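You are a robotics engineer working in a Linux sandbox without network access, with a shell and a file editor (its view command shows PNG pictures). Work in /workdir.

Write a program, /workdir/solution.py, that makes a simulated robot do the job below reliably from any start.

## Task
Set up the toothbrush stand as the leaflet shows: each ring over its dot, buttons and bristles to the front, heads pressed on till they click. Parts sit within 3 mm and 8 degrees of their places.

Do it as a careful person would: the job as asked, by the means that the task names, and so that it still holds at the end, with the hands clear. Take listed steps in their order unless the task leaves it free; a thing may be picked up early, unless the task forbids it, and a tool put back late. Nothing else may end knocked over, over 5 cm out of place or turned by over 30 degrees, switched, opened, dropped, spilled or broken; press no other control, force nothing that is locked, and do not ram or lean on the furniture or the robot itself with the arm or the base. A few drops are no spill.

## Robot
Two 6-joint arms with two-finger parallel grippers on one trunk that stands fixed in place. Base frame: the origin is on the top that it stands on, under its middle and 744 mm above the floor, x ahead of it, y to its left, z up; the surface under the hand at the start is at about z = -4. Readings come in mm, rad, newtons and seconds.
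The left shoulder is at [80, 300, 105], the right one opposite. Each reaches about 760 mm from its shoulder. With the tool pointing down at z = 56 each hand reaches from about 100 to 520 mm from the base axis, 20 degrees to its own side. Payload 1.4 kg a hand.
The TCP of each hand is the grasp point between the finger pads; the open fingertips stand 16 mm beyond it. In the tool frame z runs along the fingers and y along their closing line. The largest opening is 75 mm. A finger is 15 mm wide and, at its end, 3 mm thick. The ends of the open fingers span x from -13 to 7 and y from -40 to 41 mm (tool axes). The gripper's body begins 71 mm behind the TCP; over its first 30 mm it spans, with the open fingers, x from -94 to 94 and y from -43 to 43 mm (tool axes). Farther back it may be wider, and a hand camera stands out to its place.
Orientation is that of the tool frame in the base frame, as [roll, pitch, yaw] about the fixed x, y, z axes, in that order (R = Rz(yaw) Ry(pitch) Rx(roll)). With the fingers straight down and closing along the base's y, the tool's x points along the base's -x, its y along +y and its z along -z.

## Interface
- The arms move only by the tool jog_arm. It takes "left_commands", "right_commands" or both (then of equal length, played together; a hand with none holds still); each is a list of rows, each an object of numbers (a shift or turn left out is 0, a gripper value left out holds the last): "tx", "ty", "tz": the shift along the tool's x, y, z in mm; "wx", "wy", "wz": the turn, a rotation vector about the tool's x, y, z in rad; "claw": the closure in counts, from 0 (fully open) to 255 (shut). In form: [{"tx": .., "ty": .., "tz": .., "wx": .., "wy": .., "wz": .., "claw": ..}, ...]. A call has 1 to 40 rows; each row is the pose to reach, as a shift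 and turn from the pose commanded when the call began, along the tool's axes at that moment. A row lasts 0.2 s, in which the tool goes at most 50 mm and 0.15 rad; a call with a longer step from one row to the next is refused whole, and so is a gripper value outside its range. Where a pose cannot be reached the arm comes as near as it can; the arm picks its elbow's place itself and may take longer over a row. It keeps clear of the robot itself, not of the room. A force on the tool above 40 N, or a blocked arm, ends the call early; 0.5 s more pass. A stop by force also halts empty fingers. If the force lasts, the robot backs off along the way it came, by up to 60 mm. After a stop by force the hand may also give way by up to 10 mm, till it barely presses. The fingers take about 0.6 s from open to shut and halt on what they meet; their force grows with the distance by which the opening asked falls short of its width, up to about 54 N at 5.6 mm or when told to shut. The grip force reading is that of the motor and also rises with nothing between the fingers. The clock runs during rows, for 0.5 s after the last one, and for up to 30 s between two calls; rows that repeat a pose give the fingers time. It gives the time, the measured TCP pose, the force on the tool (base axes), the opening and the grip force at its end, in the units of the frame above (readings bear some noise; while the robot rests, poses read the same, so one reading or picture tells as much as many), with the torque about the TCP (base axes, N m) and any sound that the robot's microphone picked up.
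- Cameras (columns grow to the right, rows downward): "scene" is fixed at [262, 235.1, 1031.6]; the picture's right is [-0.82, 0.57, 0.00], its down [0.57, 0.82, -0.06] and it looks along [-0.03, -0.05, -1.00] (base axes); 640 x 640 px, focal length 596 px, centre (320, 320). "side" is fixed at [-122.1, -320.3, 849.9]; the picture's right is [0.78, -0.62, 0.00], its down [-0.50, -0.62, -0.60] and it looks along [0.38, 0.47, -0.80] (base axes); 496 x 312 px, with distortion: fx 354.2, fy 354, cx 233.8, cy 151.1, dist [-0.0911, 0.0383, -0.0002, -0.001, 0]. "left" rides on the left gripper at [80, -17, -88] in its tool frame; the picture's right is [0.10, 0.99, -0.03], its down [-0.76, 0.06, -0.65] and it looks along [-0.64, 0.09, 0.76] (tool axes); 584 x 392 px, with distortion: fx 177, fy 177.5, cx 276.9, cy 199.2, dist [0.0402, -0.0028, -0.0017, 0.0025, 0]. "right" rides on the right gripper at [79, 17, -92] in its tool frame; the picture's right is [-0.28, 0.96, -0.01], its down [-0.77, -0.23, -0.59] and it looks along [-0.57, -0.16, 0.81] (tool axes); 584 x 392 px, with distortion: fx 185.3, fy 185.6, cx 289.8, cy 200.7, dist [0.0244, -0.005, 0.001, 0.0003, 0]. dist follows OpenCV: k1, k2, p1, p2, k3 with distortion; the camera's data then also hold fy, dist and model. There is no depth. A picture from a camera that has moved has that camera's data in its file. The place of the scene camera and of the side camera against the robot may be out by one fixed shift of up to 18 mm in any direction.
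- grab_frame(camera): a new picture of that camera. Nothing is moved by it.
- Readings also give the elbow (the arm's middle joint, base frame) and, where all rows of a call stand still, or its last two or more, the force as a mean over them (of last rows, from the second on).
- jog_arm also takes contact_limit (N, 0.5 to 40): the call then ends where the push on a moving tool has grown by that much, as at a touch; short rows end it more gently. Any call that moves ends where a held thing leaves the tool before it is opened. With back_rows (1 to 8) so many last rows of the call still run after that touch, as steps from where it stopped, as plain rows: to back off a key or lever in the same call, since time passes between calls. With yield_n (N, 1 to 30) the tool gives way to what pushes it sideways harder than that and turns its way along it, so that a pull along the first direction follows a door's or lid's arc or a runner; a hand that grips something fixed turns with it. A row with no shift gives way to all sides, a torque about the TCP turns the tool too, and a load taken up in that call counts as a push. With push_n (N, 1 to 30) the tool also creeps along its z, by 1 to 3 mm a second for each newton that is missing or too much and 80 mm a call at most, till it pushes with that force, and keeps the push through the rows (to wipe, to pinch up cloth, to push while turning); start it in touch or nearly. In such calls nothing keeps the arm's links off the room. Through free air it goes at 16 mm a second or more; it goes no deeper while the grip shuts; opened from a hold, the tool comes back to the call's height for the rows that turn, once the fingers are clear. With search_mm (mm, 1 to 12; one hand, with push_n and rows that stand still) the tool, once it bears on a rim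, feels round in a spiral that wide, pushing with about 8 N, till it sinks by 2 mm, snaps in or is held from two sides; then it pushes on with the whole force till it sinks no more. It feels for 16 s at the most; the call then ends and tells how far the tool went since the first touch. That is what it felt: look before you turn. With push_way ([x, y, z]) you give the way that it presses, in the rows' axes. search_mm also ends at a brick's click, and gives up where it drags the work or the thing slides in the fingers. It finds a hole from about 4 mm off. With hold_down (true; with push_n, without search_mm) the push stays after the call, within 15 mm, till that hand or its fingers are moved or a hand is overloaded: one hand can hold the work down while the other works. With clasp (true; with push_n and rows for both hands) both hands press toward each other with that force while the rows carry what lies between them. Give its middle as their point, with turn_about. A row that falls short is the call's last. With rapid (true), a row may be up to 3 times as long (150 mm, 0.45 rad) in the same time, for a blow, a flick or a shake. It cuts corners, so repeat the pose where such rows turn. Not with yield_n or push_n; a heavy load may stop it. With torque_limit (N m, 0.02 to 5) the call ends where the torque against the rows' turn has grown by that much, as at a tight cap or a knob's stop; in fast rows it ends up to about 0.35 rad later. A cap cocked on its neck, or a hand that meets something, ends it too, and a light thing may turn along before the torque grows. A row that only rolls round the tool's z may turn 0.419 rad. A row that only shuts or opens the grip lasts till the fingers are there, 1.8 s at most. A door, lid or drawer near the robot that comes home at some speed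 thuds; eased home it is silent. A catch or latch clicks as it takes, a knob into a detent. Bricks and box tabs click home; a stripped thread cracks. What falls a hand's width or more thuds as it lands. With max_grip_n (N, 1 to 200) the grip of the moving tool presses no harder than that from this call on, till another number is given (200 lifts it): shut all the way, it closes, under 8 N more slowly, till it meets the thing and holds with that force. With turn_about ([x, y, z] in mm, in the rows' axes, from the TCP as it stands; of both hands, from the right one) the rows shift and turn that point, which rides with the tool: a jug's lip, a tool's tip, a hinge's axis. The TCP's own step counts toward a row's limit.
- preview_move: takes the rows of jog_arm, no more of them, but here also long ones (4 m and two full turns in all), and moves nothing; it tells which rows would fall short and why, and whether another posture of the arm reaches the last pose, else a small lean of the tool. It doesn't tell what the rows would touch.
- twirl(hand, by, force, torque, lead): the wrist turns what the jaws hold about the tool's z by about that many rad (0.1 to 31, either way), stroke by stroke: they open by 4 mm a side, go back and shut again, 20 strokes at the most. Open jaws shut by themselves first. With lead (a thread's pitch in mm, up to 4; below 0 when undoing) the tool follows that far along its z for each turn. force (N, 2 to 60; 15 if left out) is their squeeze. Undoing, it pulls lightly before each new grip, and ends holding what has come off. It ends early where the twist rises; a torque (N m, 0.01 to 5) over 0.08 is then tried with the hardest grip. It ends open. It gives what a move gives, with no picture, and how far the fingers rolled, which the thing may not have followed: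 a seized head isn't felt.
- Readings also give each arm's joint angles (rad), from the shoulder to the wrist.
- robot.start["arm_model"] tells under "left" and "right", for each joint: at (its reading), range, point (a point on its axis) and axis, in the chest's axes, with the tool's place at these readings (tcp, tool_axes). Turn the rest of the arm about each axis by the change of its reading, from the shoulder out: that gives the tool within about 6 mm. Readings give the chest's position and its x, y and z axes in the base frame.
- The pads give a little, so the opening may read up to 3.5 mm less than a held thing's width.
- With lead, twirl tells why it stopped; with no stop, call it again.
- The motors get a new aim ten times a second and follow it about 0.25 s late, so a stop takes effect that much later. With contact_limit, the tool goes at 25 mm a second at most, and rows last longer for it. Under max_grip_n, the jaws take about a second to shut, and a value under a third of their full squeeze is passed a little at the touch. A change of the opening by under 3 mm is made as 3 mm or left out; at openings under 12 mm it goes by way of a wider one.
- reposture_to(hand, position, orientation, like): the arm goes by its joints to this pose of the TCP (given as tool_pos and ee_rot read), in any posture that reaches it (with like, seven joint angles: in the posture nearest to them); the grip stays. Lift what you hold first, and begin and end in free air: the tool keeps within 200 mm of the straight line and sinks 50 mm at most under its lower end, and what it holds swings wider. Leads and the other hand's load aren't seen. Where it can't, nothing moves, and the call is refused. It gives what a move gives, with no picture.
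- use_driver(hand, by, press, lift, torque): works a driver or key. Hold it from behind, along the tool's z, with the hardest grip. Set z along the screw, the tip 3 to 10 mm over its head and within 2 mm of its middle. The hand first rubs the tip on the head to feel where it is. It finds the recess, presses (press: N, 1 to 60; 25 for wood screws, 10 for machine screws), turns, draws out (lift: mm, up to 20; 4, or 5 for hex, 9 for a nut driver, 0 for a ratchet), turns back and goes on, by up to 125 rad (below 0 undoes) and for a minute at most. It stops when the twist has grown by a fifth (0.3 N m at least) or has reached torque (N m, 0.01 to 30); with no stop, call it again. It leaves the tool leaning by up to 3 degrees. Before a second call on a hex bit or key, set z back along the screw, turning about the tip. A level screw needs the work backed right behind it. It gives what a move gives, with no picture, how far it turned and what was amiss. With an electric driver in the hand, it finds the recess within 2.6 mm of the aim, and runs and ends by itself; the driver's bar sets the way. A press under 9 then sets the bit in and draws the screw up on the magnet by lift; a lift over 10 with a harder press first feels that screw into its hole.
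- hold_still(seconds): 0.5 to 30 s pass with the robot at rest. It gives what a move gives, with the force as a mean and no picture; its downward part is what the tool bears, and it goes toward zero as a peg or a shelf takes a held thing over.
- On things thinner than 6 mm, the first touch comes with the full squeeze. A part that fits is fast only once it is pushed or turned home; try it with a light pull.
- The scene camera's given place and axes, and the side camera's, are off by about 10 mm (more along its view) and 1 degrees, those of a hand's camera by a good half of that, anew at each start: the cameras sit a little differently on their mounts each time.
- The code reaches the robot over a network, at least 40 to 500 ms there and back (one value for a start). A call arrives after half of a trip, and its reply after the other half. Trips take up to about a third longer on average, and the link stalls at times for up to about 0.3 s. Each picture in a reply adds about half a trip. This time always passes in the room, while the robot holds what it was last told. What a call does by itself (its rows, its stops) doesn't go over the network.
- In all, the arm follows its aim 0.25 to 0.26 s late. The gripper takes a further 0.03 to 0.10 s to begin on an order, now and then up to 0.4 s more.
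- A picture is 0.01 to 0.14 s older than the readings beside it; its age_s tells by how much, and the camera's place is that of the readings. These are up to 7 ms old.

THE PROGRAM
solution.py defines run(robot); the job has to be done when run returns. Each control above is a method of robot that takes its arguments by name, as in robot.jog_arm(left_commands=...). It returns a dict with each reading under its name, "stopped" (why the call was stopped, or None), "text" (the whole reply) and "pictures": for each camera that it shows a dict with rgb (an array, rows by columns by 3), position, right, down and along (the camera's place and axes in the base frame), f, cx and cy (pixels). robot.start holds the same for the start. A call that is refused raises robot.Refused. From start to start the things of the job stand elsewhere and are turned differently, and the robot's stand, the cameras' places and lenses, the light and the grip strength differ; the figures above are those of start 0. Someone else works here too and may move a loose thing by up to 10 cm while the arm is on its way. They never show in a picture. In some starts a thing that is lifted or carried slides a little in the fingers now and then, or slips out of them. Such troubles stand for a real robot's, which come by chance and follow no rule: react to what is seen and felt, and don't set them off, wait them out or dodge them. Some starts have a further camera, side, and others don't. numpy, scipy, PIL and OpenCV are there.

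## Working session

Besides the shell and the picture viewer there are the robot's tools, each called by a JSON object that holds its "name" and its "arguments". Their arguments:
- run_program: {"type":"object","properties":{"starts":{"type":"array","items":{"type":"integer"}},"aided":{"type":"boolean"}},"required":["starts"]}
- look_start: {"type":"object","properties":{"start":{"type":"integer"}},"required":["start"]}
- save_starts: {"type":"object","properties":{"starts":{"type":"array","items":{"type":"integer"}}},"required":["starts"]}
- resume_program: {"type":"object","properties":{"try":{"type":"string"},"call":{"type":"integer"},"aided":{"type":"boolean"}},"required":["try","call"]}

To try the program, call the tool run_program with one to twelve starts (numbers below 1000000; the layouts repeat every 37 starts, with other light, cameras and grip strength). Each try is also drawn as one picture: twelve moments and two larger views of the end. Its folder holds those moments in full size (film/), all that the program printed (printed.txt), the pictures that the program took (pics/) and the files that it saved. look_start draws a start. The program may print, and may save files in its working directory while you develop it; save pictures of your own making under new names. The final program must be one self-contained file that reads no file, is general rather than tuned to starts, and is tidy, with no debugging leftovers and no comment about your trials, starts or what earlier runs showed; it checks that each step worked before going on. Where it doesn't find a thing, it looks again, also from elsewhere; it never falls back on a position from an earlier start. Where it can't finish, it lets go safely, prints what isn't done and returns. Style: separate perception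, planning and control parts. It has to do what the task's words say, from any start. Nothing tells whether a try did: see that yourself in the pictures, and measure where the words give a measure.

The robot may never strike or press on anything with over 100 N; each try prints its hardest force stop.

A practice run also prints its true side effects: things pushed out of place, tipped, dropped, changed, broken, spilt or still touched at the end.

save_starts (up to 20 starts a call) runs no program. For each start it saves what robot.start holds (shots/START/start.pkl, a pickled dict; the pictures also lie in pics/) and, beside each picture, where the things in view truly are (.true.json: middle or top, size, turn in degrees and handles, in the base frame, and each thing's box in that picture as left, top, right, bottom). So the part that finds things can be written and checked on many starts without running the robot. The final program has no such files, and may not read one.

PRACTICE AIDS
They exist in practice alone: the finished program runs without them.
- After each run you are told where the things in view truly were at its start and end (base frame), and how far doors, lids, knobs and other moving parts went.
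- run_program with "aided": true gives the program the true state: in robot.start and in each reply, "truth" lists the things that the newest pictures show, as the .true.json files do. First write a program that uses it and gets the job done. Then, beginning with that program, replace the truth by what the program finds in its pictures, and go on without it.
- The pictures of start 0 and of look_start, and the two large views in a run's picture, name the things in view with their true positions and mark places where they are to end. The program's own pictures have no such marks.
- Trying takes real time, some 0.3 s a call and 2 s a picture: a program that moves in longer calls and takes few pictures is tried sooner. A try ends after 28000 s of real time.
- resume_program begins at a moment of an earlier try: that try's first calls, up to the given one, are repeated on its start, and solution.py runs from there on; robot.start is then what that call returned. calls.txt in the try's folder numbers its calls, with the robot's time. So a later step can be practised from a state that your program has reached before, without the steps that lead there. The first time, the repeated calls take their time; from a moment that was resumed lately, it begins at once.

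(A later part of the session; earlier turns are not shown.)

```bash
cd /workdir && cat src/26_scene.py; cat dev/ed.py; cat dev/freeze.sh; cat dev/build.py; cat dev/harness.py
```

```text
# ======================================================================================
# Perception: what is known of the work place
# ======================================================================================

class Scene:
    """The site, the parts found so far, and whatever else stands around."""

    SURE, LIKELY, FAINT = 0.5, 0.3, 0.2

    def __init__(self, site, palette):
        self.site, self.palette = site, palette
        self.kit = ([(CUP, "mint")] * 2 + [(HANDLE, "white")] * 3 + [(HEAD, "white")] * 3 + [(COVER, "blue")] * 3
                    + [(RING, colour) for colour in site.dot_colours])
        self.parts, self.refuted, self.clutter = [], [], []

    def others(self, part):
        return [other for other in self.parts if other is not part]

    def missing(self):
        wanted = list(self.kit)
        for part in self.parts:
            wanted.remove((part.kind, part.colour))
        return wanted

    def on_stand(self, without=None):
        return [part for part in self.others(without) if self.site.under_stand(part.middle)]

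    def forget(self, part):
        if part in self.parts:
            self.parts.remove(part)
            self.refuted.append(part)

    def is_new(self, guess):
        """Whether a guess is of a missing sort, leaves room for the known parts, and has not twice proved wrong."""
        errors = sum(old.kind is guess.kind and norm(old.middle - guess.middle) < 10 for old in self.refuted)
        return ((guess.kind, guess.colour) in self.missing() and errors < 2
                and (guess.kind is HANDLE and guess.lying or not self.site.looks_like(guess.colour, guess.middle))
                and not any(guess.overlaps(part) for part in self.parts))

    def guesses(self, views, ground, earlier=()):
        """Where, over a grid of the floor, some pictures might show missing parts; the likeliest come first."""
        found = find_parts(self.missing(), views, self.palette, self.site, self.parts, ground, earlier)
        for guess in filter(self.is_new, found):
            yield self.settle_on_floor(guess, best_views(views, guess.middle, 8), self.parts)

    def discover(self, views):
        """Adds the missing parts that the pictures show for sure, and returns the doubtful guesses."""
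        doubtful, count = [], len(self.parts)
        middle = self.site.pose[1, 3]
        for guess in self.guesses(views, level_grid((-110, middle - 600), (640, middle + 600), 3, 0)):
            if guess.score > self.LIKELY:
                (self.parts if guess.score > self.SURE else doubtful).append(guess)
        return self.discover(views) if self.missing() and len(self.parts) > count else doubtful

    def settle_on_floor(self, part, views, others):
        """The best of the ways in which a part can rest where it was seen: either end up, or lying either way."""
        others = [other for other in others if not other.overlaps(part)]
        choices = []
        for way in ways_round(part):
            axis = way.pose[:3, 2]
            turn = lying_turn(way.kind, heading(axis)) if way.lying else rot_x(np.pi * (axis[2] < 0))
            way = replace(way, pose=resting_pose(way, turn, np.r_[way.middle[:2], self.site.floor(way.middle)]))
            choices.append(fit_part(way, views, self.palette, others, resting_freedom(way)))
        return max(choices, key=lambda choice: choice.score - 0.1 * (choice.pose[2, 2] < -0.7))

    def fit_leaning(self, part, views, others):
        """A fit that is free of the floor, and what that freedom costs in score."""
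        size = np.sqrt(part.kind.radius * max(part.shape.middle[2], part.kind.radius))
        fit = align_freely(part, views, self.palette, others, 0.7 * size, 0.2)
        fit = fit_part(fit, views, self.palette, others, LEANING_FREEDOM)
        return np.inf if fit.plumb or self.site.height_of(fit) < -4 else 0.15, fit

    def fit_loose(self, part, views):
        """The best fit of a loose part: on the floor or, unless it was seen standing, leaning on something."""
        fits = [(0, self.settle_on_floor(part, views, self.parts))]
        if not part.plumb:
            fits.append(self.fit_leaning(part, views, self.others(part)))
        return max(fits, key=lambda row: row[1].score - row[0])[1]

    def reconsider(self, fit, views, others):
        """A doubtful fit, or a clearly better one that lies a little aside or leans on something."""
        if fit.score > self.SURE + 0.1:
            return fit
        aside = align_freely(fit, views, self.palette, others, (6, 6, 0), 0)
        fits = [(0, fit), (0.03, fit_part(aside, views, self.palette, others, resting_freedom(aside)))]
        for start in ways_round(fit)[:1 + fit.lying]:
            cost, leaning = self.fit_leaning(start, views, others)
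            fits += [(0.03, self.settle_on_floor(leaning, views, others)), (cost, leaning)]
        return max(fits, key=lambda row: row[1].score - row[0])[1]

    def refine(self, fit, views, others):
        """A fit to close-ups, thought over, and turned as a panel, a cover's mouth or an upright head's bristles show."""
        fit = self.reconsider(fit, views, others)
        if fit.kind is HANDLE:
            return replace(fit, pose=blend(fit.pose, find_panel(fit, views, others).pose, [0.5])[0])
        if fit.kind is COVER and fit.lying:
            return find_mouth(fit, views)
        if fit.kind is not HEAD or fit.lying:
            return fit
        fit = sharpen(find_bristles(fit, views), views, self.palette, others, np.diag([1, 1, 0.5, 0, 0, 0.03]))
        return follow_bristles(fit, views)

    def agreed(self, fit, views, others):
        """Whether each of some pictures shows a part where all of them together put it."""
        return all(sharpen(fit, [view], self.palette, others, np.eye(6, 3)).proof > 0.56 for view in views)

    def levelling(self, views):
        """The small turn of all that was seen which makes the floor level and the handles plumb."""
        centre = self.site.pose[:3, 3]
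        rows = [[0, 1 / 0.005, 0, 0], [0, 0, 1 / 0.003, 0]]
        for part in self.parts:
            sway = 0.03 * (part.kind is HANDLE and not part.lying)
            pose = fit_outline(part.shape, part.pose, best_views(views, part.middle, 12),
                               np.diag([3, 3, 3, sway, sway, 0.1]), self.others(part), 2.5).pose
            rise = self.site.height_of(replace(part, pose=pose))
            rows.append(np.r_[1, (part.middle - centre)[:2], rise] / 0.7)
            if sway:
                rows += list(np.c_[np.eye(3)[1:], -pose[:2, 2]] / 0.004)
        rows, weights = np.array(rows), np.ones((len(rows), 1))
        for _ in range(5):
            plane = np.linalg.lstsq(weights * rows[:, :3], weights * rows[:, 3:])[0]
            weights = (1 + (rows[:, :3] @ plane - rows[:, 3:]) ** 2 / 4) ** -0.5
        return turned_about(centre, [-plane[2, 0], plane[1, 0], 0])

    def refit(self, views):
        site = self.site
        site.pose = site.board_pose = fit_outline(site.shape, site.pose, best_views(views, site.pose[:3, 3], 14),
                                                  np.diag([2, 2, 2, 0, 0, 0.02]), reach=2).pose
        self.parts = [self.settle_on_floor(part, best_views(views, part.middle, 8), self.parts) for part in self.parts]

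    def out_of_place(self, view):
        """The parts that a picture should show plainly, but does not."""
        gone = []
        for part in self.parts:
            points = apply(part.pose, part.shape.outline(unapply(part.pose, view.eye), marks=False)[0])
            if (view.pixel_size(part.middle) < 1.8 and len(points) > 5
                    and open_to_view(view, points, self.others(part)).mean() > 0.6
                    and sharpen(part, [view], self.palette, self.others(part), 2 * np.eye(6, 3)).score < self.FAINT):
                gone.append(part)
        return gone

    def fit_at_seat(self, part, seat, views):
        """The best fit of a part that is in its seat, or stuck at some height over it, where it may lean."""
        def fit_from(rise, tilt):
            sway = 0.005 + 0.5 * norm(tilt)
            return sharpen(replace(home, pose=home.pose @ make_pose(rot_exp(tilt), rise * UP)), views, self.palette,
                           self.others(part), np.diag([1, 1, 1.5, sway, sway, 0.2 * part.kind.keyed]))

        home = replace(part, pose=make_pose(rot_z(heading(part.pose[:3, 0])), seat[:3, 3]))
        if part.kind is HANDLE:
            home = find_panel(home, views, self.others(part))
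        fits = [fit_from(rise, np.zeros(3)) for rise in (0, 9, 18)]
        if fits[0].score < self.SURE + 0.1:
            fits += [fit_from(9, tilt) for tilt in circle(0.05, 0, around(6))]
        return max(fits, key=lambda fit: fit.score + 0.07 * (fit is fits[0]))

    def fit_at_grip(self, part, view):
        """The pose in which a part shows between the open fingers and the pose that it is likely to have, if it is there."""
        view.doubt, others, ray = 0.05, self.others(part), unit(part.middle - view.eye)
        fit, aside = (fit_outline(part.shape, start.pose, [view], 3 * np.eye(6, 3), others, 5)
                      for start in (part, align_freely(part, [view], self.palette, others, (6, 6, 0), 0)))
        fit = aside if aside.support > fit.support + 0.1 and aside.seen > 0.8 * fit.seen else fit
        shift, large = (fit.pose - part.pose)[:3, 3] * (min(fit.support, fit.seen) > 0.55), part.shape.middle[2] > 25
        debug("   seen", fit.support, fit.seen, shift)
        if fit.seen > 0.55 and fit.support < 0.5 or abs(shift @ np.cross(ray, view.tool[:3, 1])) > 3 + large:
            return None
        return shifted(part.pose, shift), shifted(part.pose, credible(shift, ray, 0.35 * large))

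    def fit_in_hand(self, held, grip, view, point, slides=(0,), swings=(0,)):
        """The best fit of a held part that, from some grip, has slid down by one of some ways and swung about a point."""
        part, others = replace(held, pose=view.tool @ invert(grip)), self.others(held)
        hinge, pivot, view.doubt = view.tool[:3, 1], apply(part.pose, point), 0.5
        turns = (0.03 * hinge, 0.015 * np.cross(hinge, UP), 0.1 * (part.kind is HANDLE) * part.pose[:3, 2])
        freedom = np.column_stack([np.eye(6, 3) * [1, 1, 2]]
                                  + [np.r_[np.cross(turn, part.middle - pivot), turn] for turn in turns])
        fits = [(sharpen(replace(part, pose=turned_about(pivot, swing * hinge) @ shifted(part.pose, -slide * UP)),
                         [view], self.palette, others, freedom), swing) for slide in slides for swing in swings]
        return max(fits, key=lambda row: row[0].proof + 0.4 * row[0].contrast - 0.2 * abs(row[1]))[0]

    def fit_stand(self, views, pivot, held=None, doubt=1.3):
        """Fits the stand with all that is on it; the pose of the fit is its motion."""
        return fit_outline(Group(self.site, self.on_stand(held)), np.eye(4), views,
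                           np.diag([doubt, doubt, 1.3, 0.003, 0.003, doubt / 400]), [held] * bool(held), 2 + doubt, pivot)

    def move_stand(self, pose):
        """Takes the stand, with all that is on it, to a new place on the board."""
        level = make_pose(rot_z(heading(pose[:3, 0])), np.r_[pose[:2, 3], self.site.pose[2, 3]])
        motion = level @ invert(self.site.pose)
        for thing in self.on_stand() + [self.site]:
            thing.pose = motion @ thing.pose

    def map_clutter(self, views, landmarks):
        """Notes, as outlines with heights, the leaflet, the board's holders and pegs, and other things nearby."""
        site, level = self.site, self.site.pose[2, 3]
        local = unapply(site.pose, landmarks)
        loose = np.array([norm(landmarks[:, :2] - part.middle[:2]) < 45 for part in self.parts]).any(0)
        raised = (local[:, 2] > 15) & ~loose
        behind = raised & (site.inside_board(landmarks) > 0) & (local[:, 0] < -190)
        self.clutter = [(point + circle(35, 0, around(8)), point[2] + 15)
                        for point in landmarks[raised & ~site.in_work_area(landmarks) & ~behind]]
        self.clutter += [(part.middle + circle(20, 0, around(12)), level + 13) for part in self.parts
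                         if part.kind is HANDLE and not part.lying]
        corner = np.array([site.board_edges[0], site.board_edges[2], 0])
        pegs = corner + site.scale * (PEGS_FROM_BOARD_CORNER[:, None] + circle(*PEG_SIZE, around(8)))
        self.clutter += [(peg, peg[0, 2]) for peg in apply(site.board_pose, pegs)]
        slope, foot = stats.siegelslopes(local[behind, 0], local[behind, 2])
        sheet = local[behind & (abs(local[:, 0] - foot - slope * local[:, 2]) < 5)]
        left, right = sheet[:, 1].min() - 35, sheet[:, 1].max() + 35
        for height in np.arange(0, sheet[:, 2].max() + 30, 6):
            strip = itertools.product((foot + slope * height, foot + slope * height - 150), (left, right), (0,))
            self.clutter.append((apply(site.pose, list(strip)), level + height + 6))
        ground = level_grid((-110, site.pose[1, 3] - 660), (640, site.pose[1, 3] + 660), 6, level + 15)
        tints, counts = common_tints(views, ground)
        cloth = ndimage.binary_opening((self.palette.likeness("blue", tints) > 0.5) & (counts > 0), iterations=4)
        depths = 6 * ndimage.distance_transform_edt(cloth)
        self.clutter += [(point + circle(5, 0, around(4)), level + min(15 + depth, 60))
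                         for point, depth in zip(ground[cloth], depths[cloth])]
def sub(p,*pairs):
    p=p if p[0]=='/' else __import__('glob').glob('/workdir/src/'+p+'*')[0]; s=open(p).read()
    for a,b in zip(pairs[::2],pairs[1::2]):
        assert s.count(a)>=1,(p,a); s=s.replace(a,b)
    open(p,'w').write(s)
def block(p,a,b,new):
    "replaces from the text a up to (not including) the text b"
    p=__import__('glob').glob('/workdir/src/'+p+'*')[0]; s=open(p).read(); i=s.index(a); j=s.index(b,i+1) if b else len(s); open(p,'w').write(s[:i]+new+s[j:])
cd /workdir; rm -rf frozen /tmp/stop; cp -r src frozen; cp dev/stub.py solution.py; [ -n "$1" ] && sed -i "s/go(robot)/go(robot,$1)/" solution.py; cat solution.py | tail -1
"concatenates src/*.py without the debug lines -> final.py (and solution.py with 'go')"
import glob,re,sys,ast,builtins
s=''.join(open(f).read() for f in sorted(glob.glob('/workdir/src/*.py')))
s=re.sub(r'^ *(debug\(.*|part\.dbg.*)\n','',s,flags=re.M)
t=ast.parse(s)
used={n.id for n in ast.walk(t) if isinstance(n,ast.Name) and isinstance(n.ctx,ast.Load)}|{n.attr for n in ast.walk(t) if isinstance(n,ast.Attribute) and isinstance(n.ctx,ast.Load)}
made={n.id for n in ast.walk(t) if isinstance(n,ast.Name) and not isinstance(n.ctx,ast.Load)}|{n.name for n in ast.walk(t) if isinstance(n,(ast.FunctionDef,ast.ClassDef))}|{n.arg for n in ast.walk(t) if isinstance(n,ast.arg)}
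made|={(a.asname or a.name) for n in ast.walk(t) if isinstance(n,(ast.Import,ast.ImportFrom)) for a in n.names}|{n.name for n in ast.walk(t) if isinstance(n,ast.ExceptHandler) and n.name}
attrs={n.attr for n in ast.walk(t) if isinstance(n,ast.Attribute) and not isinstance(n.ctx,ast.Load)}
print('unused',sorted(x for x in (made|attrs)-used if not x.startswith('_') and x!='run'))
print('undefined',sorted({n.id for n in ast.walk(t) if isinstance(n,ast.Name)}-made-set(dir(builtins))))
for f in ast.walk(t):
    if isinstance(f,ast.FunctionDef):
        N=[n for n in ast.walk(f) if isinstance(n,ast.Name)]
        u={n.id for n in N if isinstance(n.ctx,ast.Store)}-{n.id for n in N if isinstance(n.ctx,ast.Load)}-{'_'}
        if u: print('unused local',f.name,u)
print('lines',s.count('\n'),'long',[i+1 for i,l in enumerate(s.splitlines()) if len(l)>125])
open('/workdir/dev/final.py','w').write(s)
if 'go' in sys.argv: open('/workdir/solution.py','w').write(s)
"dev: records a try (replies + snapshots), compares with the truth, and can replay the first calls of an earlier try"
import os; os.environ.setdefault('OMP_NUM_THREADS','1'); os.environ.setdefault('OPENBLAS_NUM_THREADS','1')
import sys,time,traceback,resource; sys.path.insert(0,'/workdir/dev')
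import lib; from lib import *
cv2.setNumThreads(1)
def stream(f):
    f=open(f,'rb')
    while True:
        try: yield pickle.load(f)
        except (EOFError,pickle.UnpicklingError): return
LIMIT=850
class Done(BaseException): pass
class Rec:
    def __init__(s,robot,old=None,upto=0,out='.'):
        s.r=robot; s.old=stream(f'/workdir/runs/{old}/calls.pkl') if old else None; s.upto=upto; s.n=0; s.f=open(out+'/calls.pkl','wb'); s.log=open(out+'/log.txt','w',buffering=1); s.snap=open(out+'/snaps.pkl','wb')
        s.start=next(s.old) if old else dict(robot.start); pickle.dump(s.start,s.f); s.Refused=robot.Refused if robot else type('Refused',(Exception,),{}); s.truth=s.start.get('truth',[]); s.all={}; lib.debug=s.debug
        s.said=0
        def say(*a):
            s.said+=1; s.debug('PRINT',*map(str,a))
            if s.said<7 or a[0][0] in 'NT': print(f'[{s.n}]',str(a[0])[:130])
        lib.print=say
    def __getattr__(s,name):
        def call(**k):
            if s.n<s.upto:
                try: n,k0,r=next(s.old)
                except StopIteration: raise Done()
                if n!=name or not same(k,k0): s.debug('DIVERGED',n,name); print('DIVERGED at',s.n,n,name); raise Done()
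            elif s.r is None or s.n>LIMIT or os.path.exists("/tmp/stop"): raise Done()
            elif s.pending and name=='jog_arm': r=s.inject(k)
            else: r=dict(getattr(s.r,name)(**k))
            s.n+=1; pickle.dump((name,k,r),s.f); s.f.flush(); s.truth=r.get('truth') or []
            if s.n<90:
                for t in s.truth: s.all[t['name'],tuple(t['centre'])]=t
            if r.get('heard') or r.get('stopped'): s.debug('HEARD',str(r.get('heard')),str(r.get('stopped')))
            return r
        return call
    pending=False; drops=0; rng=None
    topple=0
    def inject(s,k):
        if s.pending=='topple':
            s.pending=False; key=[x for x in k if x.endswith('_commands')][0]; a=np.random.default_rng(int(abs(s.start['left_tool_pos'][0])*10)).uniform(0,6.28)
            rows=[dict(tx=22*np.cos(a)*f,ty=22*np.sin(a)*f) for f in(.3,.6,1,1,1)]; rows+=[dict(rows[-1],claw=0)]*8
            s.r.jog_arm(**{key:rows}); s.r.jog_arm(**{key:[dict(tz=-10.*i) for i in range(1,7)]}); r=dict(s.r.jog_arm(**{key:[dict(claw=255)]*3})); r['stopped']='INJECTED topple'; return r
        s.pending=False; key=[x for x in k if x.endswith('_commands')][0]; rows=k[key]; i=int(s.rng.integers(0,max(len(rows)-4,1)))
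        wide=float(np.clip((76-s.width-12)/.3,0,255)); rows=rows[:i]+[dict(x,claw=wide) for x in rows[i:i+3]]
        s.r.jog_arm(**{key:rows}); r=dict(s.r.jog_arm(**{key:[dict(claw=255)]*3})); r['stopped']='INJECTED drop'; return r
    def debug(s,*a):
        if a[0]=='hover' and s.topple: s.topple-=1; s.pending='topple'
        if a[0]=='gripped': s.width=a[1]
        if a[0]=='lifted' and s.drops:
            s.rng=s.rng or np.random.default_rng(int(abs(s.start['left_tool_pos'][0])*10)); s.pending=s.rng.random()<s.drops
        V=[x for x in a if isinstance(x,list) and x and isinstance(x[0],View)]; S=[x for x in a if isinstance(x,Scene)]; P=[x for x in a if isinstance(x,Part)]
        T=list(s.all.values()) if a[0]=='survey' else s.truth
        if V and S:
            lean=lambda p:replace(p,shape=None); site=copy.copy(S[0].site); site.shape=None
            pickle.dump(dict(label=a[0],n=s.n,views=[{k:(np.packbits(x) if k=='blocked' else x) for k,x in v.__dict__.items() if k not in('levels','tints')} for v in V[0]],site=site,palette=S[0].palette,parts=[lean(p) for p in S[0].parts],
                clutter=S[0].clutter if a[0] in('survey','search') else None,part=lean(P[0]) if P else None,index=next((i for i,p in enumerate(S[0].parts) if P and p is P[0]),None),truth=T),s.snap); s.snap.flush()
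        s.log.write(f'{s.n} '+' '.join(('\n    ' if len(P)>3 else '')+versus(x,T) if isinstance(x,Part) else '%.2f'%x if isinstance(x,(float,np.floating)) else str(x) for x in a if not isinstance(x,Scene) and not any(x is v for v in V))+'\n')
def same(a,b):
    if isinstance(a,dict): return a.keys()==b.keys() and all(same(a[k],b[k]) for k in a)
    if isinstance(a,list): return len(a)==len(b) and all(same(x,y) for x,y in zip(a,b))
    return abs(a-b)<.02 if isinstance(a,float) else a==b
def nearest(p,T):
    c=[t for t in T if t['name'].endswith(p.kind.name)]
    return min(c,key=lambda t:norm(p.middle-t['centre'])) if c else None
def versus(p,T):
    t=nearest(p,T); o='%s %s y%.0f t%.0f s%.2f'%(p,p.middle.round().astype(int),np.degrees(heading(p.pose[:3,0])),np.degrees(np.arccos(np.clip(p.pose[2,2],-1,1))),p.score)
    if t: o+=' {d%s'%(p.middle-t['centre']).round(1)+(' dy%.0f'%np.degrees(wrap(heading(p.pose[:3,0])-np.radians(t['yaw']-90))) if p.kind.keyed else '')+' t%s}'%t['tilt']
    return o
def snaps(run,labels=None):
    for e in stream(f'/workdir/runs/{run}/snaps.pkl'):
        if labels and not e['label'].startswith(labels): continue
        V=[]
        for d in e['views']:
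            v=View.__new__(View); v.__dict__.update(d); v.blocked=np.unpackbits(v.blocked)[:v.rgb.size//3].reshape(v.rgb.shape[:2])>0; e['palette'].balance(v); V.append(v)
        site=e['site']; site.__dict__.setdefault('gap',409.5-site.board_edges[1]); site.shape=stand_shape(site.scale); S=Scene(site,e['palette']); S.parts=e['parts']; S.clutter=e['clutter']
        for p in S.parts+[e['part']]*(e['part'] is not None): p.shape=part_shape(p.kind,site.scale)
        yield e['label'],e['n'],V,S,(S.parts[e['index']] if e['index'] is not None else e['part']),e['truth']
def go(robot,old=None,upto=0,out='.',drops=0,limit=1300,topple=0):
    global LIMIT; LIMIT=limit
    R=Rec(robot,old,upto,out); R.drops=drops; R.topple=topple; t0=time.time()
    try: lib.run(R)
    except Done: pass
    except Exception: print(''.join(traceback.format_exc().splitlines(True)[-7:])); R.log.write(traceback.format_exc())
    print('calls',R.n,'cpu %.0f real %.0f mem %d'%(time.process_time(),time.time()-t0,resource.getrusage(0).ru_maxrss//1024))
if __name__=='__main__':
    os.makedirs('/tmp/replay',exist_ok=True); go(None,sys.argv[1],int(sys.argv[2]) if len(sys.argv)>2 else 10**6,'/tmp/replay')
```

```bash
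cd /workdir && cat dev/u21.py; ls runs; du -sh runs/* | tail -30; df -h . | tail -1; cat dev/state.py; cat dev/ev.sh
```

```text
from state import *
J=job_at('040_start80',354); S=J.scene; R='039_start80'; P=picfile(R,0); po=J.porter
h=min((p for p in S.parts if p.kind is HEAD),key=lambda p:norm(p.middle-[448,-392,38])); print(h.middle, po.hold.width, po.hold.opening)
v=plain(J,P[342],po.hold.opening); seen,likely=S.fit_at_grip(h,v); grip=po.hold.squared(invert(seen)@v.tool)
ims=[]
for n in (347,351,363,375):
    v=plain(J,P[n],12.7); t=time.time()
    still=S.fit_in_hand(h,grip,v,po.hold.point)
    o=[]
    for sl in (np.arange(-8,17,4),np.arange(-8,49,4)):
        best=S.fit_in_hand(h,grip,v,po.hold.point,sl,po.SWINGS); o+=['| %.2f %.2f c%.2f'%(best.proof,best.seen,best.contrast),(best.pose-still.pose)[:3,3],best.pose[:3,2]]
    print(n,'%.2f %.2f c%.2f'%(still.proof,still.seen,still.contrast),*o,time.time()-t)
    ims.append(showfit(best.shape,best.pose,v,300))
cv2.imwrite('/workdir/pics/a.png',np.hstack(ims)[...,::-1])
003_start0
004_start0
005_start0
005_start2
006_start0
007_start0
008_start0
009_start0
010_start0
011_start1
011_start13
011_start3
012_start1
012_start12
012_start19
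012_start2
012_start20
012_start21
012_start23
012_start24
012_start30
012_start4
012_start5
012_start9
013_start4
014_start4
015_start4
015_start5
016_start4
017_start4
018_start1
018_start2
018_start20
018_start4
018_start5
018_start9
019_start1
020_start1
020_start23
021_start2
021_start20
021_start4
021_start9
022_start2
022_start4
023_start2
023_start4
024_start0
024_start1
024_start3
024_start5
024_start6
024_start7
025_start0
025_start2
025_start3
025_start4
025_start7
025_start9
026_start2
026_start4
026_start50
026_start56
026_start7
026_start9
027_start11
027_start14
027_start4
027_start50
027_start7
027_start8
028_start15
028_start16
028_start17
028_start18
028_start19
028_start21
028_start22
028_start24
028_start25
028_start26
028_start27
028_start30
029_start28
029_start29
029_start31
029_start32
029_start33
029_start34
029_start35
029_start36
029_start47
029_start54
029_start63
030_start54
030_start63
031_start29
031_start37
031_start38
031_start39
031_start40
031_start41
031_start44
031_start54
031_start63
032_start44
032_start45
032_start46
032_start48
032_start49
032_start51
032_start52
032_start53
032_start55
032_start57
032_start58
033_start59
033_start60
033_start61
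033_start64
033_start65
033_start66
033_start67
033_start68
033_start69
034_start66
035_start66
036_start66
037_start60
037_start66
038_start44
038_start45
038_start46
038_start47
039_start70
039_start71
039_start72
039_start73
039_start74
039_start75
039_start76
039_start77
039_start78
039_start80
040_start80
041_start80
042_start80
pairs_023_start2
pairs_023_start4
pairs_024_start0
pairs_024_start1
pairs_024_start3
pairs_024_start5
pairs_024_start6
pairs_024_start7
pairs_025_start0
pairs_025_start2
pairs_025_start3
pairs_025_start4
pairs_025_start7
pairs_025_start9
pairs_026_start2
pairs_026_start4
pairs_026_start56
pairs_026_start7
pairs_026_start9
pairs_027_start11
pairs_027_start14
pairs_027_start4
pairs_027_start50
pairs_027_start7
pairs_027_start8
pairs_028_start15
pairs_028_start16
pairs_028_start18
pairs_028_start19
pairs_028_start21
pairs_028_start22
pairs_028_start24
pairs_028_start25
pairs_028_start27
pairs_028_start30
pairs_030_start54
pairs_030_start63
18M	runs/pairs_024_start7
21M	runs/pairs_025_start0
24M	runs/pairs_025_start2
20M	runs/pairs_025_start3
13M	runs/pairs_025_start4
21M	runs/pairs_025_start7
24M	runs/pairs_025_start9
21M	runs/pairs_026_start2
17M	runs/pairs_026_start4
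20M	runs/pairs_026_start56
16M	runs/pairs_026_start7
21M	runs/pairs_026_start9
14M	runs/pairs_027_start11
20M	runs/pairs_027_start14
20M	runs/pairs_027_start4
17M	runs/pairs_027_start50
25M	runs/pairs_027_start7
21M	runs/pairs_027_start8
20M	runs/pairs_028_start15
20M	runs/pairs_028_start16
27M	runs/pairs_028_start18
23M	runs/pairs_028_start19
20M	runs/pairs_028_start21
21M	runs/pairs_028_start22
21M	runs/pairs_028_start24
20M	runs/pairs_028_start25
20M	runs/pairs_028_start27
21M	runs/pairs_028_start30
13M	runs/pairs_030_start54
13M	runs/pairs_030_start63
/dev/vda        252G  5.9G   76G   8% /
"dev: replays a logged try up to a call and returns the Job (cached); views from plain runs"
from harness import *
import json
def job_at(run,upto):
    f=f'/workdir/dev/cache/job_{run}_{upto}.pkl'
    if not os.path.exists(f):
        keep=[]; init=lib.Job.__init__
        def grab(s,*a): init(s,*a); keep.append(s)
        lib.Job.__init__=grab; os.makedirs('/tmp/replay',exist_ok=True); go(None,run,upto,'/tmp/replay'); lib.Job.__init__=init
        J=keep[0]
        for a in J.rig.arms.values(): a.robot=None
        pickle.dump(J,open(f,'wb'))
    lib.debug=lambda *a:None
    return pickle.load(open(f,'rb'))
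def picfile(run,call):
    F=sorted(glob.glob(f'/workdir/runs/{run}/pics/*.png'),key=lambda f:int(f.split('/')[-1].split('_')[0])); F=[f for f in F if '/000_' not in f]
    G=[int(l.split()[0]) for l in open(f'/workdir/runs/{run}/calls.txt') if 'grab' in l]
    return F[G.index(call)] if call else dict(zip(G,F))
def plain(J,f,opening=34,pull=np.zeros(6)):
    d=json.load(open(f[:-3]+'json')); d['rgb']=cv2.imread(f)[...,::-1].copy(); h=f.split('_')[-1][:-4]; arm=J.rig.arms[h]; v=View(h,d)
    q=arm.kinematics.solve(v.pose@invert(arm.calibration.stated_mount)); v.posture,v.opening=Posture(q,pull),opening
    v.pose=arm.calibration.tool_at(arm.calibration.true_joints(v.posture))@arm.calibration.mount; J.rig.mask(v,2); J.scene.palette.balance(v); return v
cd /workdir/runs; for r in $@; do echo "$r: $(grep -a PRINT $r/log.txt | sed -e 's/PRINT //; s/the .* arm was stopped.*held thing.*/SLIP/; s/the .* arm was stopped.*INJ.*/DROP/; s/the part cannot be gripped where it is/NOGRIP/; s/ (\(.\)[a-z]*): /.\1 /; s/the .* has slid.*/SLID/; s/the [a-z]* *\([a-z]*\) seems to have been moved/MOVED-\1/; s/the .* is not where it should be/GONE/; s/the part is not in sight/UNSEEN/; s/the .* does not go down/JAM/; s/ \(white\|blue\|mint\|pink\|teal\|yellow\) / /' | cut -c1-70 | awk '{k=$2$3$4$5; if(k!=p) printf "%s; ", $0; else printf "+"; p=k}')"; done
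```

```bash
cd /workdir && cat src/00_base.py | head -60; sed -n 1,155p src/05_things.py
```

```text
"""Sets up the toothbrush stand: handles, rings, heads, covers and cups, in the leaflet's order.

Lengths are in mm and angles in rad. A pose is a 4x4 matrix in the base frame.
"""
import contextlib
import copy
import functools
import itertools
import re
from dataclasses import dataclass, replace

import cv2
import numpy as np
from scipy import ndimage, stats
from scipy.linalg import block_diag
from scipy.sparse import coo_matrix
from scipy.sparse.csgraph import connected_components, dijkstra
from scipy.spatial import ConvexHull
from scipy.spatial.transform import Rotation

HANDS = ("left", "right")
UP = np.array([0.0, 0.0, 1.0])
CHANCE = np.random.default_rng(0)


class Trouble(Exception):
    """A step did not work out."""


# ======================================================================================
# Geometry
# ======================================================================================

def axis_turn(axis, angle):
    """Rotation matrices about a coordinate axis; the angle may be an array."""
    angle = np.asarray(angle, float)
    i, j = (axis + 1) % 3, (axis + 2) % 3
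    out = np.zeros(angle.shape + (3, 3))
    out[..., axis, axis] = 1
    out[..., i, i] = out[..., j, j] = np.cos(angle)
    out[..., j, i] = np.sin(angle)
    out[..., i, j] = -np.sin(angle)
    return out


def rot_x(angle):
    return axis_turn(0, angle)


def rot_y(angle):
    return axis_turn(1, angle)


def rot_z(angle):
    return axis_turn(2, angle)


def rot_exp(vector):
    return Rotation.from_rotvec(np.array(vector, float)).as_matrix()



# ======================================================================================
# The things of the job, at their nominal size
# ======================================================================================

class Shape:
    """A rigid thing, as creases that can show as edges and as a stack of thin discs.

    A crease is a point, a tangent and the normals of the two faces that meet there.
    A disc is a centre, an axis, a radius, the slope of its rim and half its thickness.
    """

    def __init__(self, scale):
        self.scale = scale
        self.creases = np.zeros((0, 4, 3))
        self.marks = np.zeros((0, 4, 3))
        self.discs = np.zeros((0, 9))

    def middle(self):
        return UP * self.creases[:, 0, 2].max() / 2

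    def bulk(self):
        """The point of the axis around which most of the thing lies."""
        return UP * np.average(self.discs[:, 2], weights=self.discs[:, 6] ** 2 * self.discs[:, 8])

    def add_wall(self, profile, centres, angles, pose=np.eye(4)):
        """Adds the creases of a profile of (radius, height) that is swept around some centres."""
        profile = self.scale * np.array(profile, float)
        steps = np.diff(np.vstack([profile[0] * [0, 1], profile, profile[-1] * [0, 1]]), axis=0)
        normals = unit(steps[:, ::-1] * [1, -1])
        for corner, below, above in zip(profile, normals, normals[1:]):
            rows = np.stack([self.scale * centres + circle(*corner, angles), circle(1, 0, angles + np.pi / 2),
                             circle(*below, angles), circle(*above, angles)], 1) @ pose[:3, :3].T
            rows[:, 0] += pose[:3, 3]
            self.creases = np.vstack([self.creases, rows])

    def add_round(self, profile, rotation=np.eye(3), position=(0, 0, 0)):
        pose = make_pose(rotation, self.scale * np.array(position))
        self.add_wall(profile, 0, around(int(10 + 2 * max(radius for radius, _ in profile))), pose)
        for low, high in itertools.pairwise(self.scale * np.array(profile, float)):
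            count = int(np.ceil((high[1] - low[1]) / 2.5))
            for share in (np.arange(count) + 0.5) / max(count, 1):
                radius, height = low + share * (high - low)
                disc = np.r_[apply(pose, height * UP), pose[:3, 2], radius, np.divide(*(high - low)),
                             (high[1] - low[1]) / count / 2]
                self.discs = np.vstack([self.discs, disc])

    def add_mark(self, points, tangents, normals):
        """Adds the border of a painted patch."""
        rows = np.stack(np.broadcast_arrays(self.scale * points, tangents, 0 * points, normals), 1)
        self.marks = np.vstack([self.marks, rows])

    def outline(self, eye, marks=True):
        """Points of the edges that an eye can see, each with the direction out of the thing."""
        creases = np.vstack([self.creases, self.marks]) if marks else self.creases
        sight = eye - creases[:, 0]
        first, second = ((creases[:, 2:] * sight[:, None]).sum(2) > 0.02 * norm(sight)[:, None]).T
        outward = unit(np.cross(creases[:, 1], sight)) * np.where(second, 1, -1)[:, None]
        points, directions = [creases[first != second, 0]], [outward[first != second]]
        centres, axes, radii, slopes, _ = np.hsplit(self.discs, [3, 6, 7, 8])
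        rise = ((eye - centres) * axes).sum(1, keepdims=True)
        level = eye - centres - rise * axes
        cosine = (radii + slopes * rise) / np.maximum(norm(level), 1e-6)[:, None]
        grazed = abs(cosine[:, 0]) < 1
        for side in (-1, 1):
            radial = cosine * unit(level) + side * np.sqrt(abs(1 - cosine ** 2)) * np.cross(axes, unit(level))
            points.append((centres + radii * radial)[grazed])
            directions.append(unit(radial - slopes * axes)[grazed])
        points, directions = np.vstack(points), np.vstack(directions)
        seen = ~self.hides(eye, points + 0.6 * directions, 0.0, behind=not marks)
        return points[seen], directions[seen]

    def hides(self, eye, points, margin, behind=False):
        """Which lines of sight pass through the thing, before their points or also behind them."""
        centres, axes, (radii, slopes, halves) = self.discs[:, :3] - eye, self.discs[:, 3:6], self.discs[:, 6:].T
        rays = unit(points - eye)
        climb, height, ahead = rays @ axes.T + 1e-9, (centres * axes).sum(1), rays @ centres.T
        nearest = (ahead - climb * height) / np.maximum(1 - climb ** 2, 1e-9)
        nearest = np.clip(nearest, height / climb - halves / abs(climb), height / climb + halves / abs(climb))
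        radial = nearest ** 2 - 2 * nearest * ahead + (centres ** 2).sum(1) - (nearest * climb - height) ** 2
        inside = radial < (radii + slopes * (nearest * climb - height) + margin) ** 2
        return (inside & (nearest > 0) & (behind | (nearest < norm(points - eye)[:, None]))).any(1)

    def rims(self, count=12):
        """Points around each disc."""
        centres, axes, radii = self.discs[:, None, :3], self.discs[:, None, 3:6], self.discs[:, None, 6:7]
        sideways, angles = np.array([0.0, 1.0, 0.0]), around(count)[:, None]
        return centres + radii * (np.cos(angles) * sideways + np.sin(angles) * np.cross(axes, sideways))


@dataclass(frozen=True)
class Kind:
    """A sort of part. Its frame has its origin under its foot, z up and x to its front."""
    name: str
    profile: tuple
    plainest: float
    keyed: bool = False
    taper: float = 0.0

    @property
    def radius(self):
        return max(radius for radius, _ in self.profile)


HANDLE = Kind("handle", ((12.0, 0), (13.6, 2), (13.6, 98), (11.0, 125), (4.3, 125), (4.3, 142), (1.3, 147),
                         (1.3, 153.5)), 110, keyed=True)
RING = Kind("ring", ((9.3, 0), (10.4, 1.2), (10.4, 7.8), (9.3, 9)), 8)
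HEAD = Kind("head", ((7.7, 0), (7.4, 22), (3.5, 47), (3.3, 62)), 66, keyed=True)
COVER = Kind("cover", ((11.6, 0), (11.6, 26.8), (11.0, 27.8)), 26)
CUP = Kind("cup", ((21.6, 0), (27.1, 77.5)), 60, taper=0.071)
BRUSH, BRUSH_HEIGHT = ((5.0, -4), (6.3, -3), (6.3, 2.1), (5.6, 2.1), (5.6, 8.8)), 67.5
CIRCLE_MARKS = {RING: ((5.1, 9, 1), (5.1, 0, -1)), COVER: ((11.5, 27.3, 1), (11.5, 27.3, -1)), CUP: ((24.9, 77.5, 1),)}
PANEL_HEIGHTS, PANEL_ANGLE = (36, 103), 0.645

PLATE, PLATE_CORNER, PLATE_TOP = ((28, 0), (28, 15), (26, 18)), (22, 134), 18
DOTS, DOT_RADIUS = np.array([(30, 56 * k, PLATE_TOP) for k in (-1, 0, 1)]), 10.3
SOCKETS, SOCKET_SIZE = np.array([(-11.4, 56 * k, PLATE_TOP) for k in (-1, 0, 1)]), (18.5, 22)
CUP_SEATS, CUP_SEAT_SIZE = np.array([(0, 126 * k, PLATE_TOP) for k in (-1, 1)]), (27.5, 8)
PEGS_FROM_BOARD_CORNER, PEG_SIZE = np.array([(-57 - 75 * k, -45, 0) for k in range(3)]), (4.5, 10)


@functools.cache
def part_shape(kind, scale):
    shape = Shape(scale)
    shape.add_round(kind.profile)
    if kind is HEAD:
        shape.add_round(BRUSH, rot_y(np.pi / 2), BRUSH_HEIGHT * UP)
    for radius, height, facing in CIRCLE_MARKS.get(kind, ()):
        angles = around(int(10 + 2 * radius))
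        shape.add_mark(circle(radius, height, angles), circle(facing, 0, angles + np.pi / 2), facing * UP)
    if kind is HANDLE:
        arc = np.linspace(-0.8, 0.8, 7) * PANEL_ANGLE
        for side, height in zip((-1, 1), PANEL_HEIGHTS):
            shape.add_mark(circle(kind.radius, np.linspace(*PANEL_HEIGHTS, 24)[1:-1], side * PANEL_ANGLE),
                           side * UP, circle(1, 0, side * PANEL_ANGLE))
            shape.add_mark(circle(kind.radius, height, arc), circle(-side, 0, arc + np.pi / 2), circle(1, 0, arc))
    return shape


@functools.cache
def stand_shape(scale):
    shape = Shape(scale)
    angles = around(32)
    signs = np.sign(circle(1, 0, angles))
    along = np.linspace(-0.97, 0.97, 40)
    centres = np.vstack([signs] + [np.c_[0 * along + side, along, 0 * along] for side in (1, -1)]
                        + [np.c_[along, 0 * along + side, 0 * along][::3] for side in (1, -1)])
    turns = np.r_[angles, np.repeat([0, np.pi], 40), np.repeat([np.pi / 2, -np.pi / 2], 14)]
    shape.add_wall(PLATE, centres * np.r_[PLATE_CORNER, 0], turns)
    for dot in DOTS:
        shape.add_mark(dot + circle(DOT_RADIUS, 0, angles), circle(1, 0, angles + np.pi / 2), UP)
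    return shape
```

```bash
cd /workdir && ls runs/032_start44 runs/039_start80 runs/038_start44; grep -ah "   stand" runs/*/log.txt | awk '{print $3}' | sort -n | tr '\n' ' '; echo; grep -ah HEARD runs/*/log.txt | cut -d' ' -f3- | sed 's/[0-9.]\+/N/g' | sort | uniq -c | sort -rn | head -20; cat runs/039_start80/printed.txt | head -40; sed -n 340,380p runs/039_start80/calls.txt | cut -c1-150
```

```text
runs/032_start44:
calls.txt
film.png
log.txt
printed.txt
solution.py

runs/038_start44:
calls.pkl
calls.txt
film
film.png
log.txt
pics
printed.txt
snaps.pkl
solution.py

runs/039_start80:
calls.txt
film
film.png
pics
printed.txt
solution.py
0.54 0.55 0.58 0.60 0.61 0.61 0.65 0.66 0.67 0.67 0.69 0.69 0.70 0.70 0.73 0.74 0.75 0.76 0.78 0.80 0.90 
    162 snap None
     36 None INJECTED drop
     13 None stopped in row N (left hand): the held thing left the tool; the commanded pose is now the measured one
     12 thud stopped in row N (right hand): the held thing left the tool; the commanded pose is now the measured one
     12 None stopped in row N (right hand): the held thing left the tool; the commanded pose is now the measured one
      8 thud stopped in row N (left hand): the held thing left the tool; the commanded pose is now the measured one
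      8 None INJECTED topple
      2 thud None
      2 None stopped in row N (right hand): the force on the tool passed its limit at N N (the readings are from after the stop); the commanded pose is now the measured one
      1 None stopped in row N (left hand): the force on the tool passed its limit at N N (the readings are from after the stop); the commanded pose is now the measured one
white head (middle): the white head does not go down
white head (middle): the right arm was stopped: stopped in row 19 (right hand): the held thing left the tool; the commanded pose is now the measured one
white head (middle): the stand seems to have been moved
white head (middle): the white head is not where it should be
white head (middle): the fingers do not get to the white head
white head (right): the right arm was stopped: stopped in row 6 (right hand): the held thing left the tool; the commanded pose is now the measured one
white head (right): the right arm was stopped: stopped in row 1 (right hand): the held thing left the tool; the commanded pose is now the measured one
white head (right): the fingers do not get to the white head
white head (right): the fingers do not get to the white head
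white head (middle): the fingers do not get to the white head
white head (middle): the fingers do not get to the white head
white head (middle): the right arm was stopped: stopped in row 16 (right hand): the force on the tool passed its limit at 46 N (the readings are from after the stop); the commanded pose is now the measured one
white head (middle): the white head seems to have been moved
white head (right): the right arm was stopped: stopped in row 22 (right hand): the force on the tool passed its limit at 46 N (the readings are from after the stop); the commanded pose is now the measured one
white head (right): the blue cover seems to have been moved
white head (right): the fingers do not get to the white head
white head (right): the fingers do not get to the white head
white head (middle): the right arm was stopped: stopped in row 6 (right hand): the force on the tool passed its limit at 46 N (the readings are from after the stop); the commanded pose is now the measured one
white head (middle): the fingers do not get to the white head
white head (middle): the fingers do not get to the white head
white head (middle): the white head is not where it should be
white head (right): the white head is not where it should be
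white head (right): the mint cup seems to have been moved
blue cover (left): the blue cover is not where it should be
blue cover (left): the blue cover is not where it should be
blue cover (left): the blue cover is not where it should be
blue cover (left): the fingers do not get to the blue cover
blue cover (left): the blue cover is not between the fingers
blue cover (left): the blue cover is not between the fingers
blue cover (left): the blue cover is not between the fingers
blue cover (left): the blue cover is not where it should be
blue cover (left): the part cannot be gripped where it is
blue cover (left): the part cannot be gripped where it is
mint cup (left): the mint cup is not where it should be
mint cup (left): the right arm was stopped: stopped in row 19 (right hand): the held thing left the tool; the commanded pose is now the measured one
mint cup (right): the part cannot be gripped where it is
mint cup (right): the part cannot be gripped where it is
mint cup (right): the part cannot be gripped where it is
mint cup (right): the part cannot be gripped where it is
mint cup (right): the part cannot be gripped where it is
340 777.4 s jog_arm
341 779.1 s jog_arm
342 779.3 s grab_frame
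343 781.0 s jog_arm
344 783.3 s jog_arm
345 788.6 s jog_arm
346 791.0 s jog_arm
347 791.2 s grab_frame
348 794.9 s jog_arm
349 797.2 s jog_arm
350 799.2 s jog_arm
351 799.4 s grab_frame
352 802.9 s jog_arm
353 805.3 s jog_arm
354 807.2 s jog_arm
355 807.4 s grab_frame
356 810.8 s jog_arm
357 813.1 s jog_arm
358 815.0 s jog_arm
359 815.2 s grab_frame
360 818.9 s jog_arm
361 821.2 s jog_arm
362 822.9 s jog_arm
363 823.1 s grab_frame
364 827.0 s jog_arm
365 829.1 s jog_arm
366 830.8 s jog_arm
367 831.0 s grab_frame
368 834.5 s jog_arm
369 836.6 s jog_arm
370 838.3 s jog_arm
371 838.6 s grab_frame
372 841.8 s jog_arm
373 843.7 s jog_arm
374 845.6 s jog_arm
375 845.9 s grab_frame
376 848.8 s jog_arm
377 853.5 s jog_arm
378 854.5 s reposture_to
379 855.9 s jog_arm
380 857.4 s jog_arm
```

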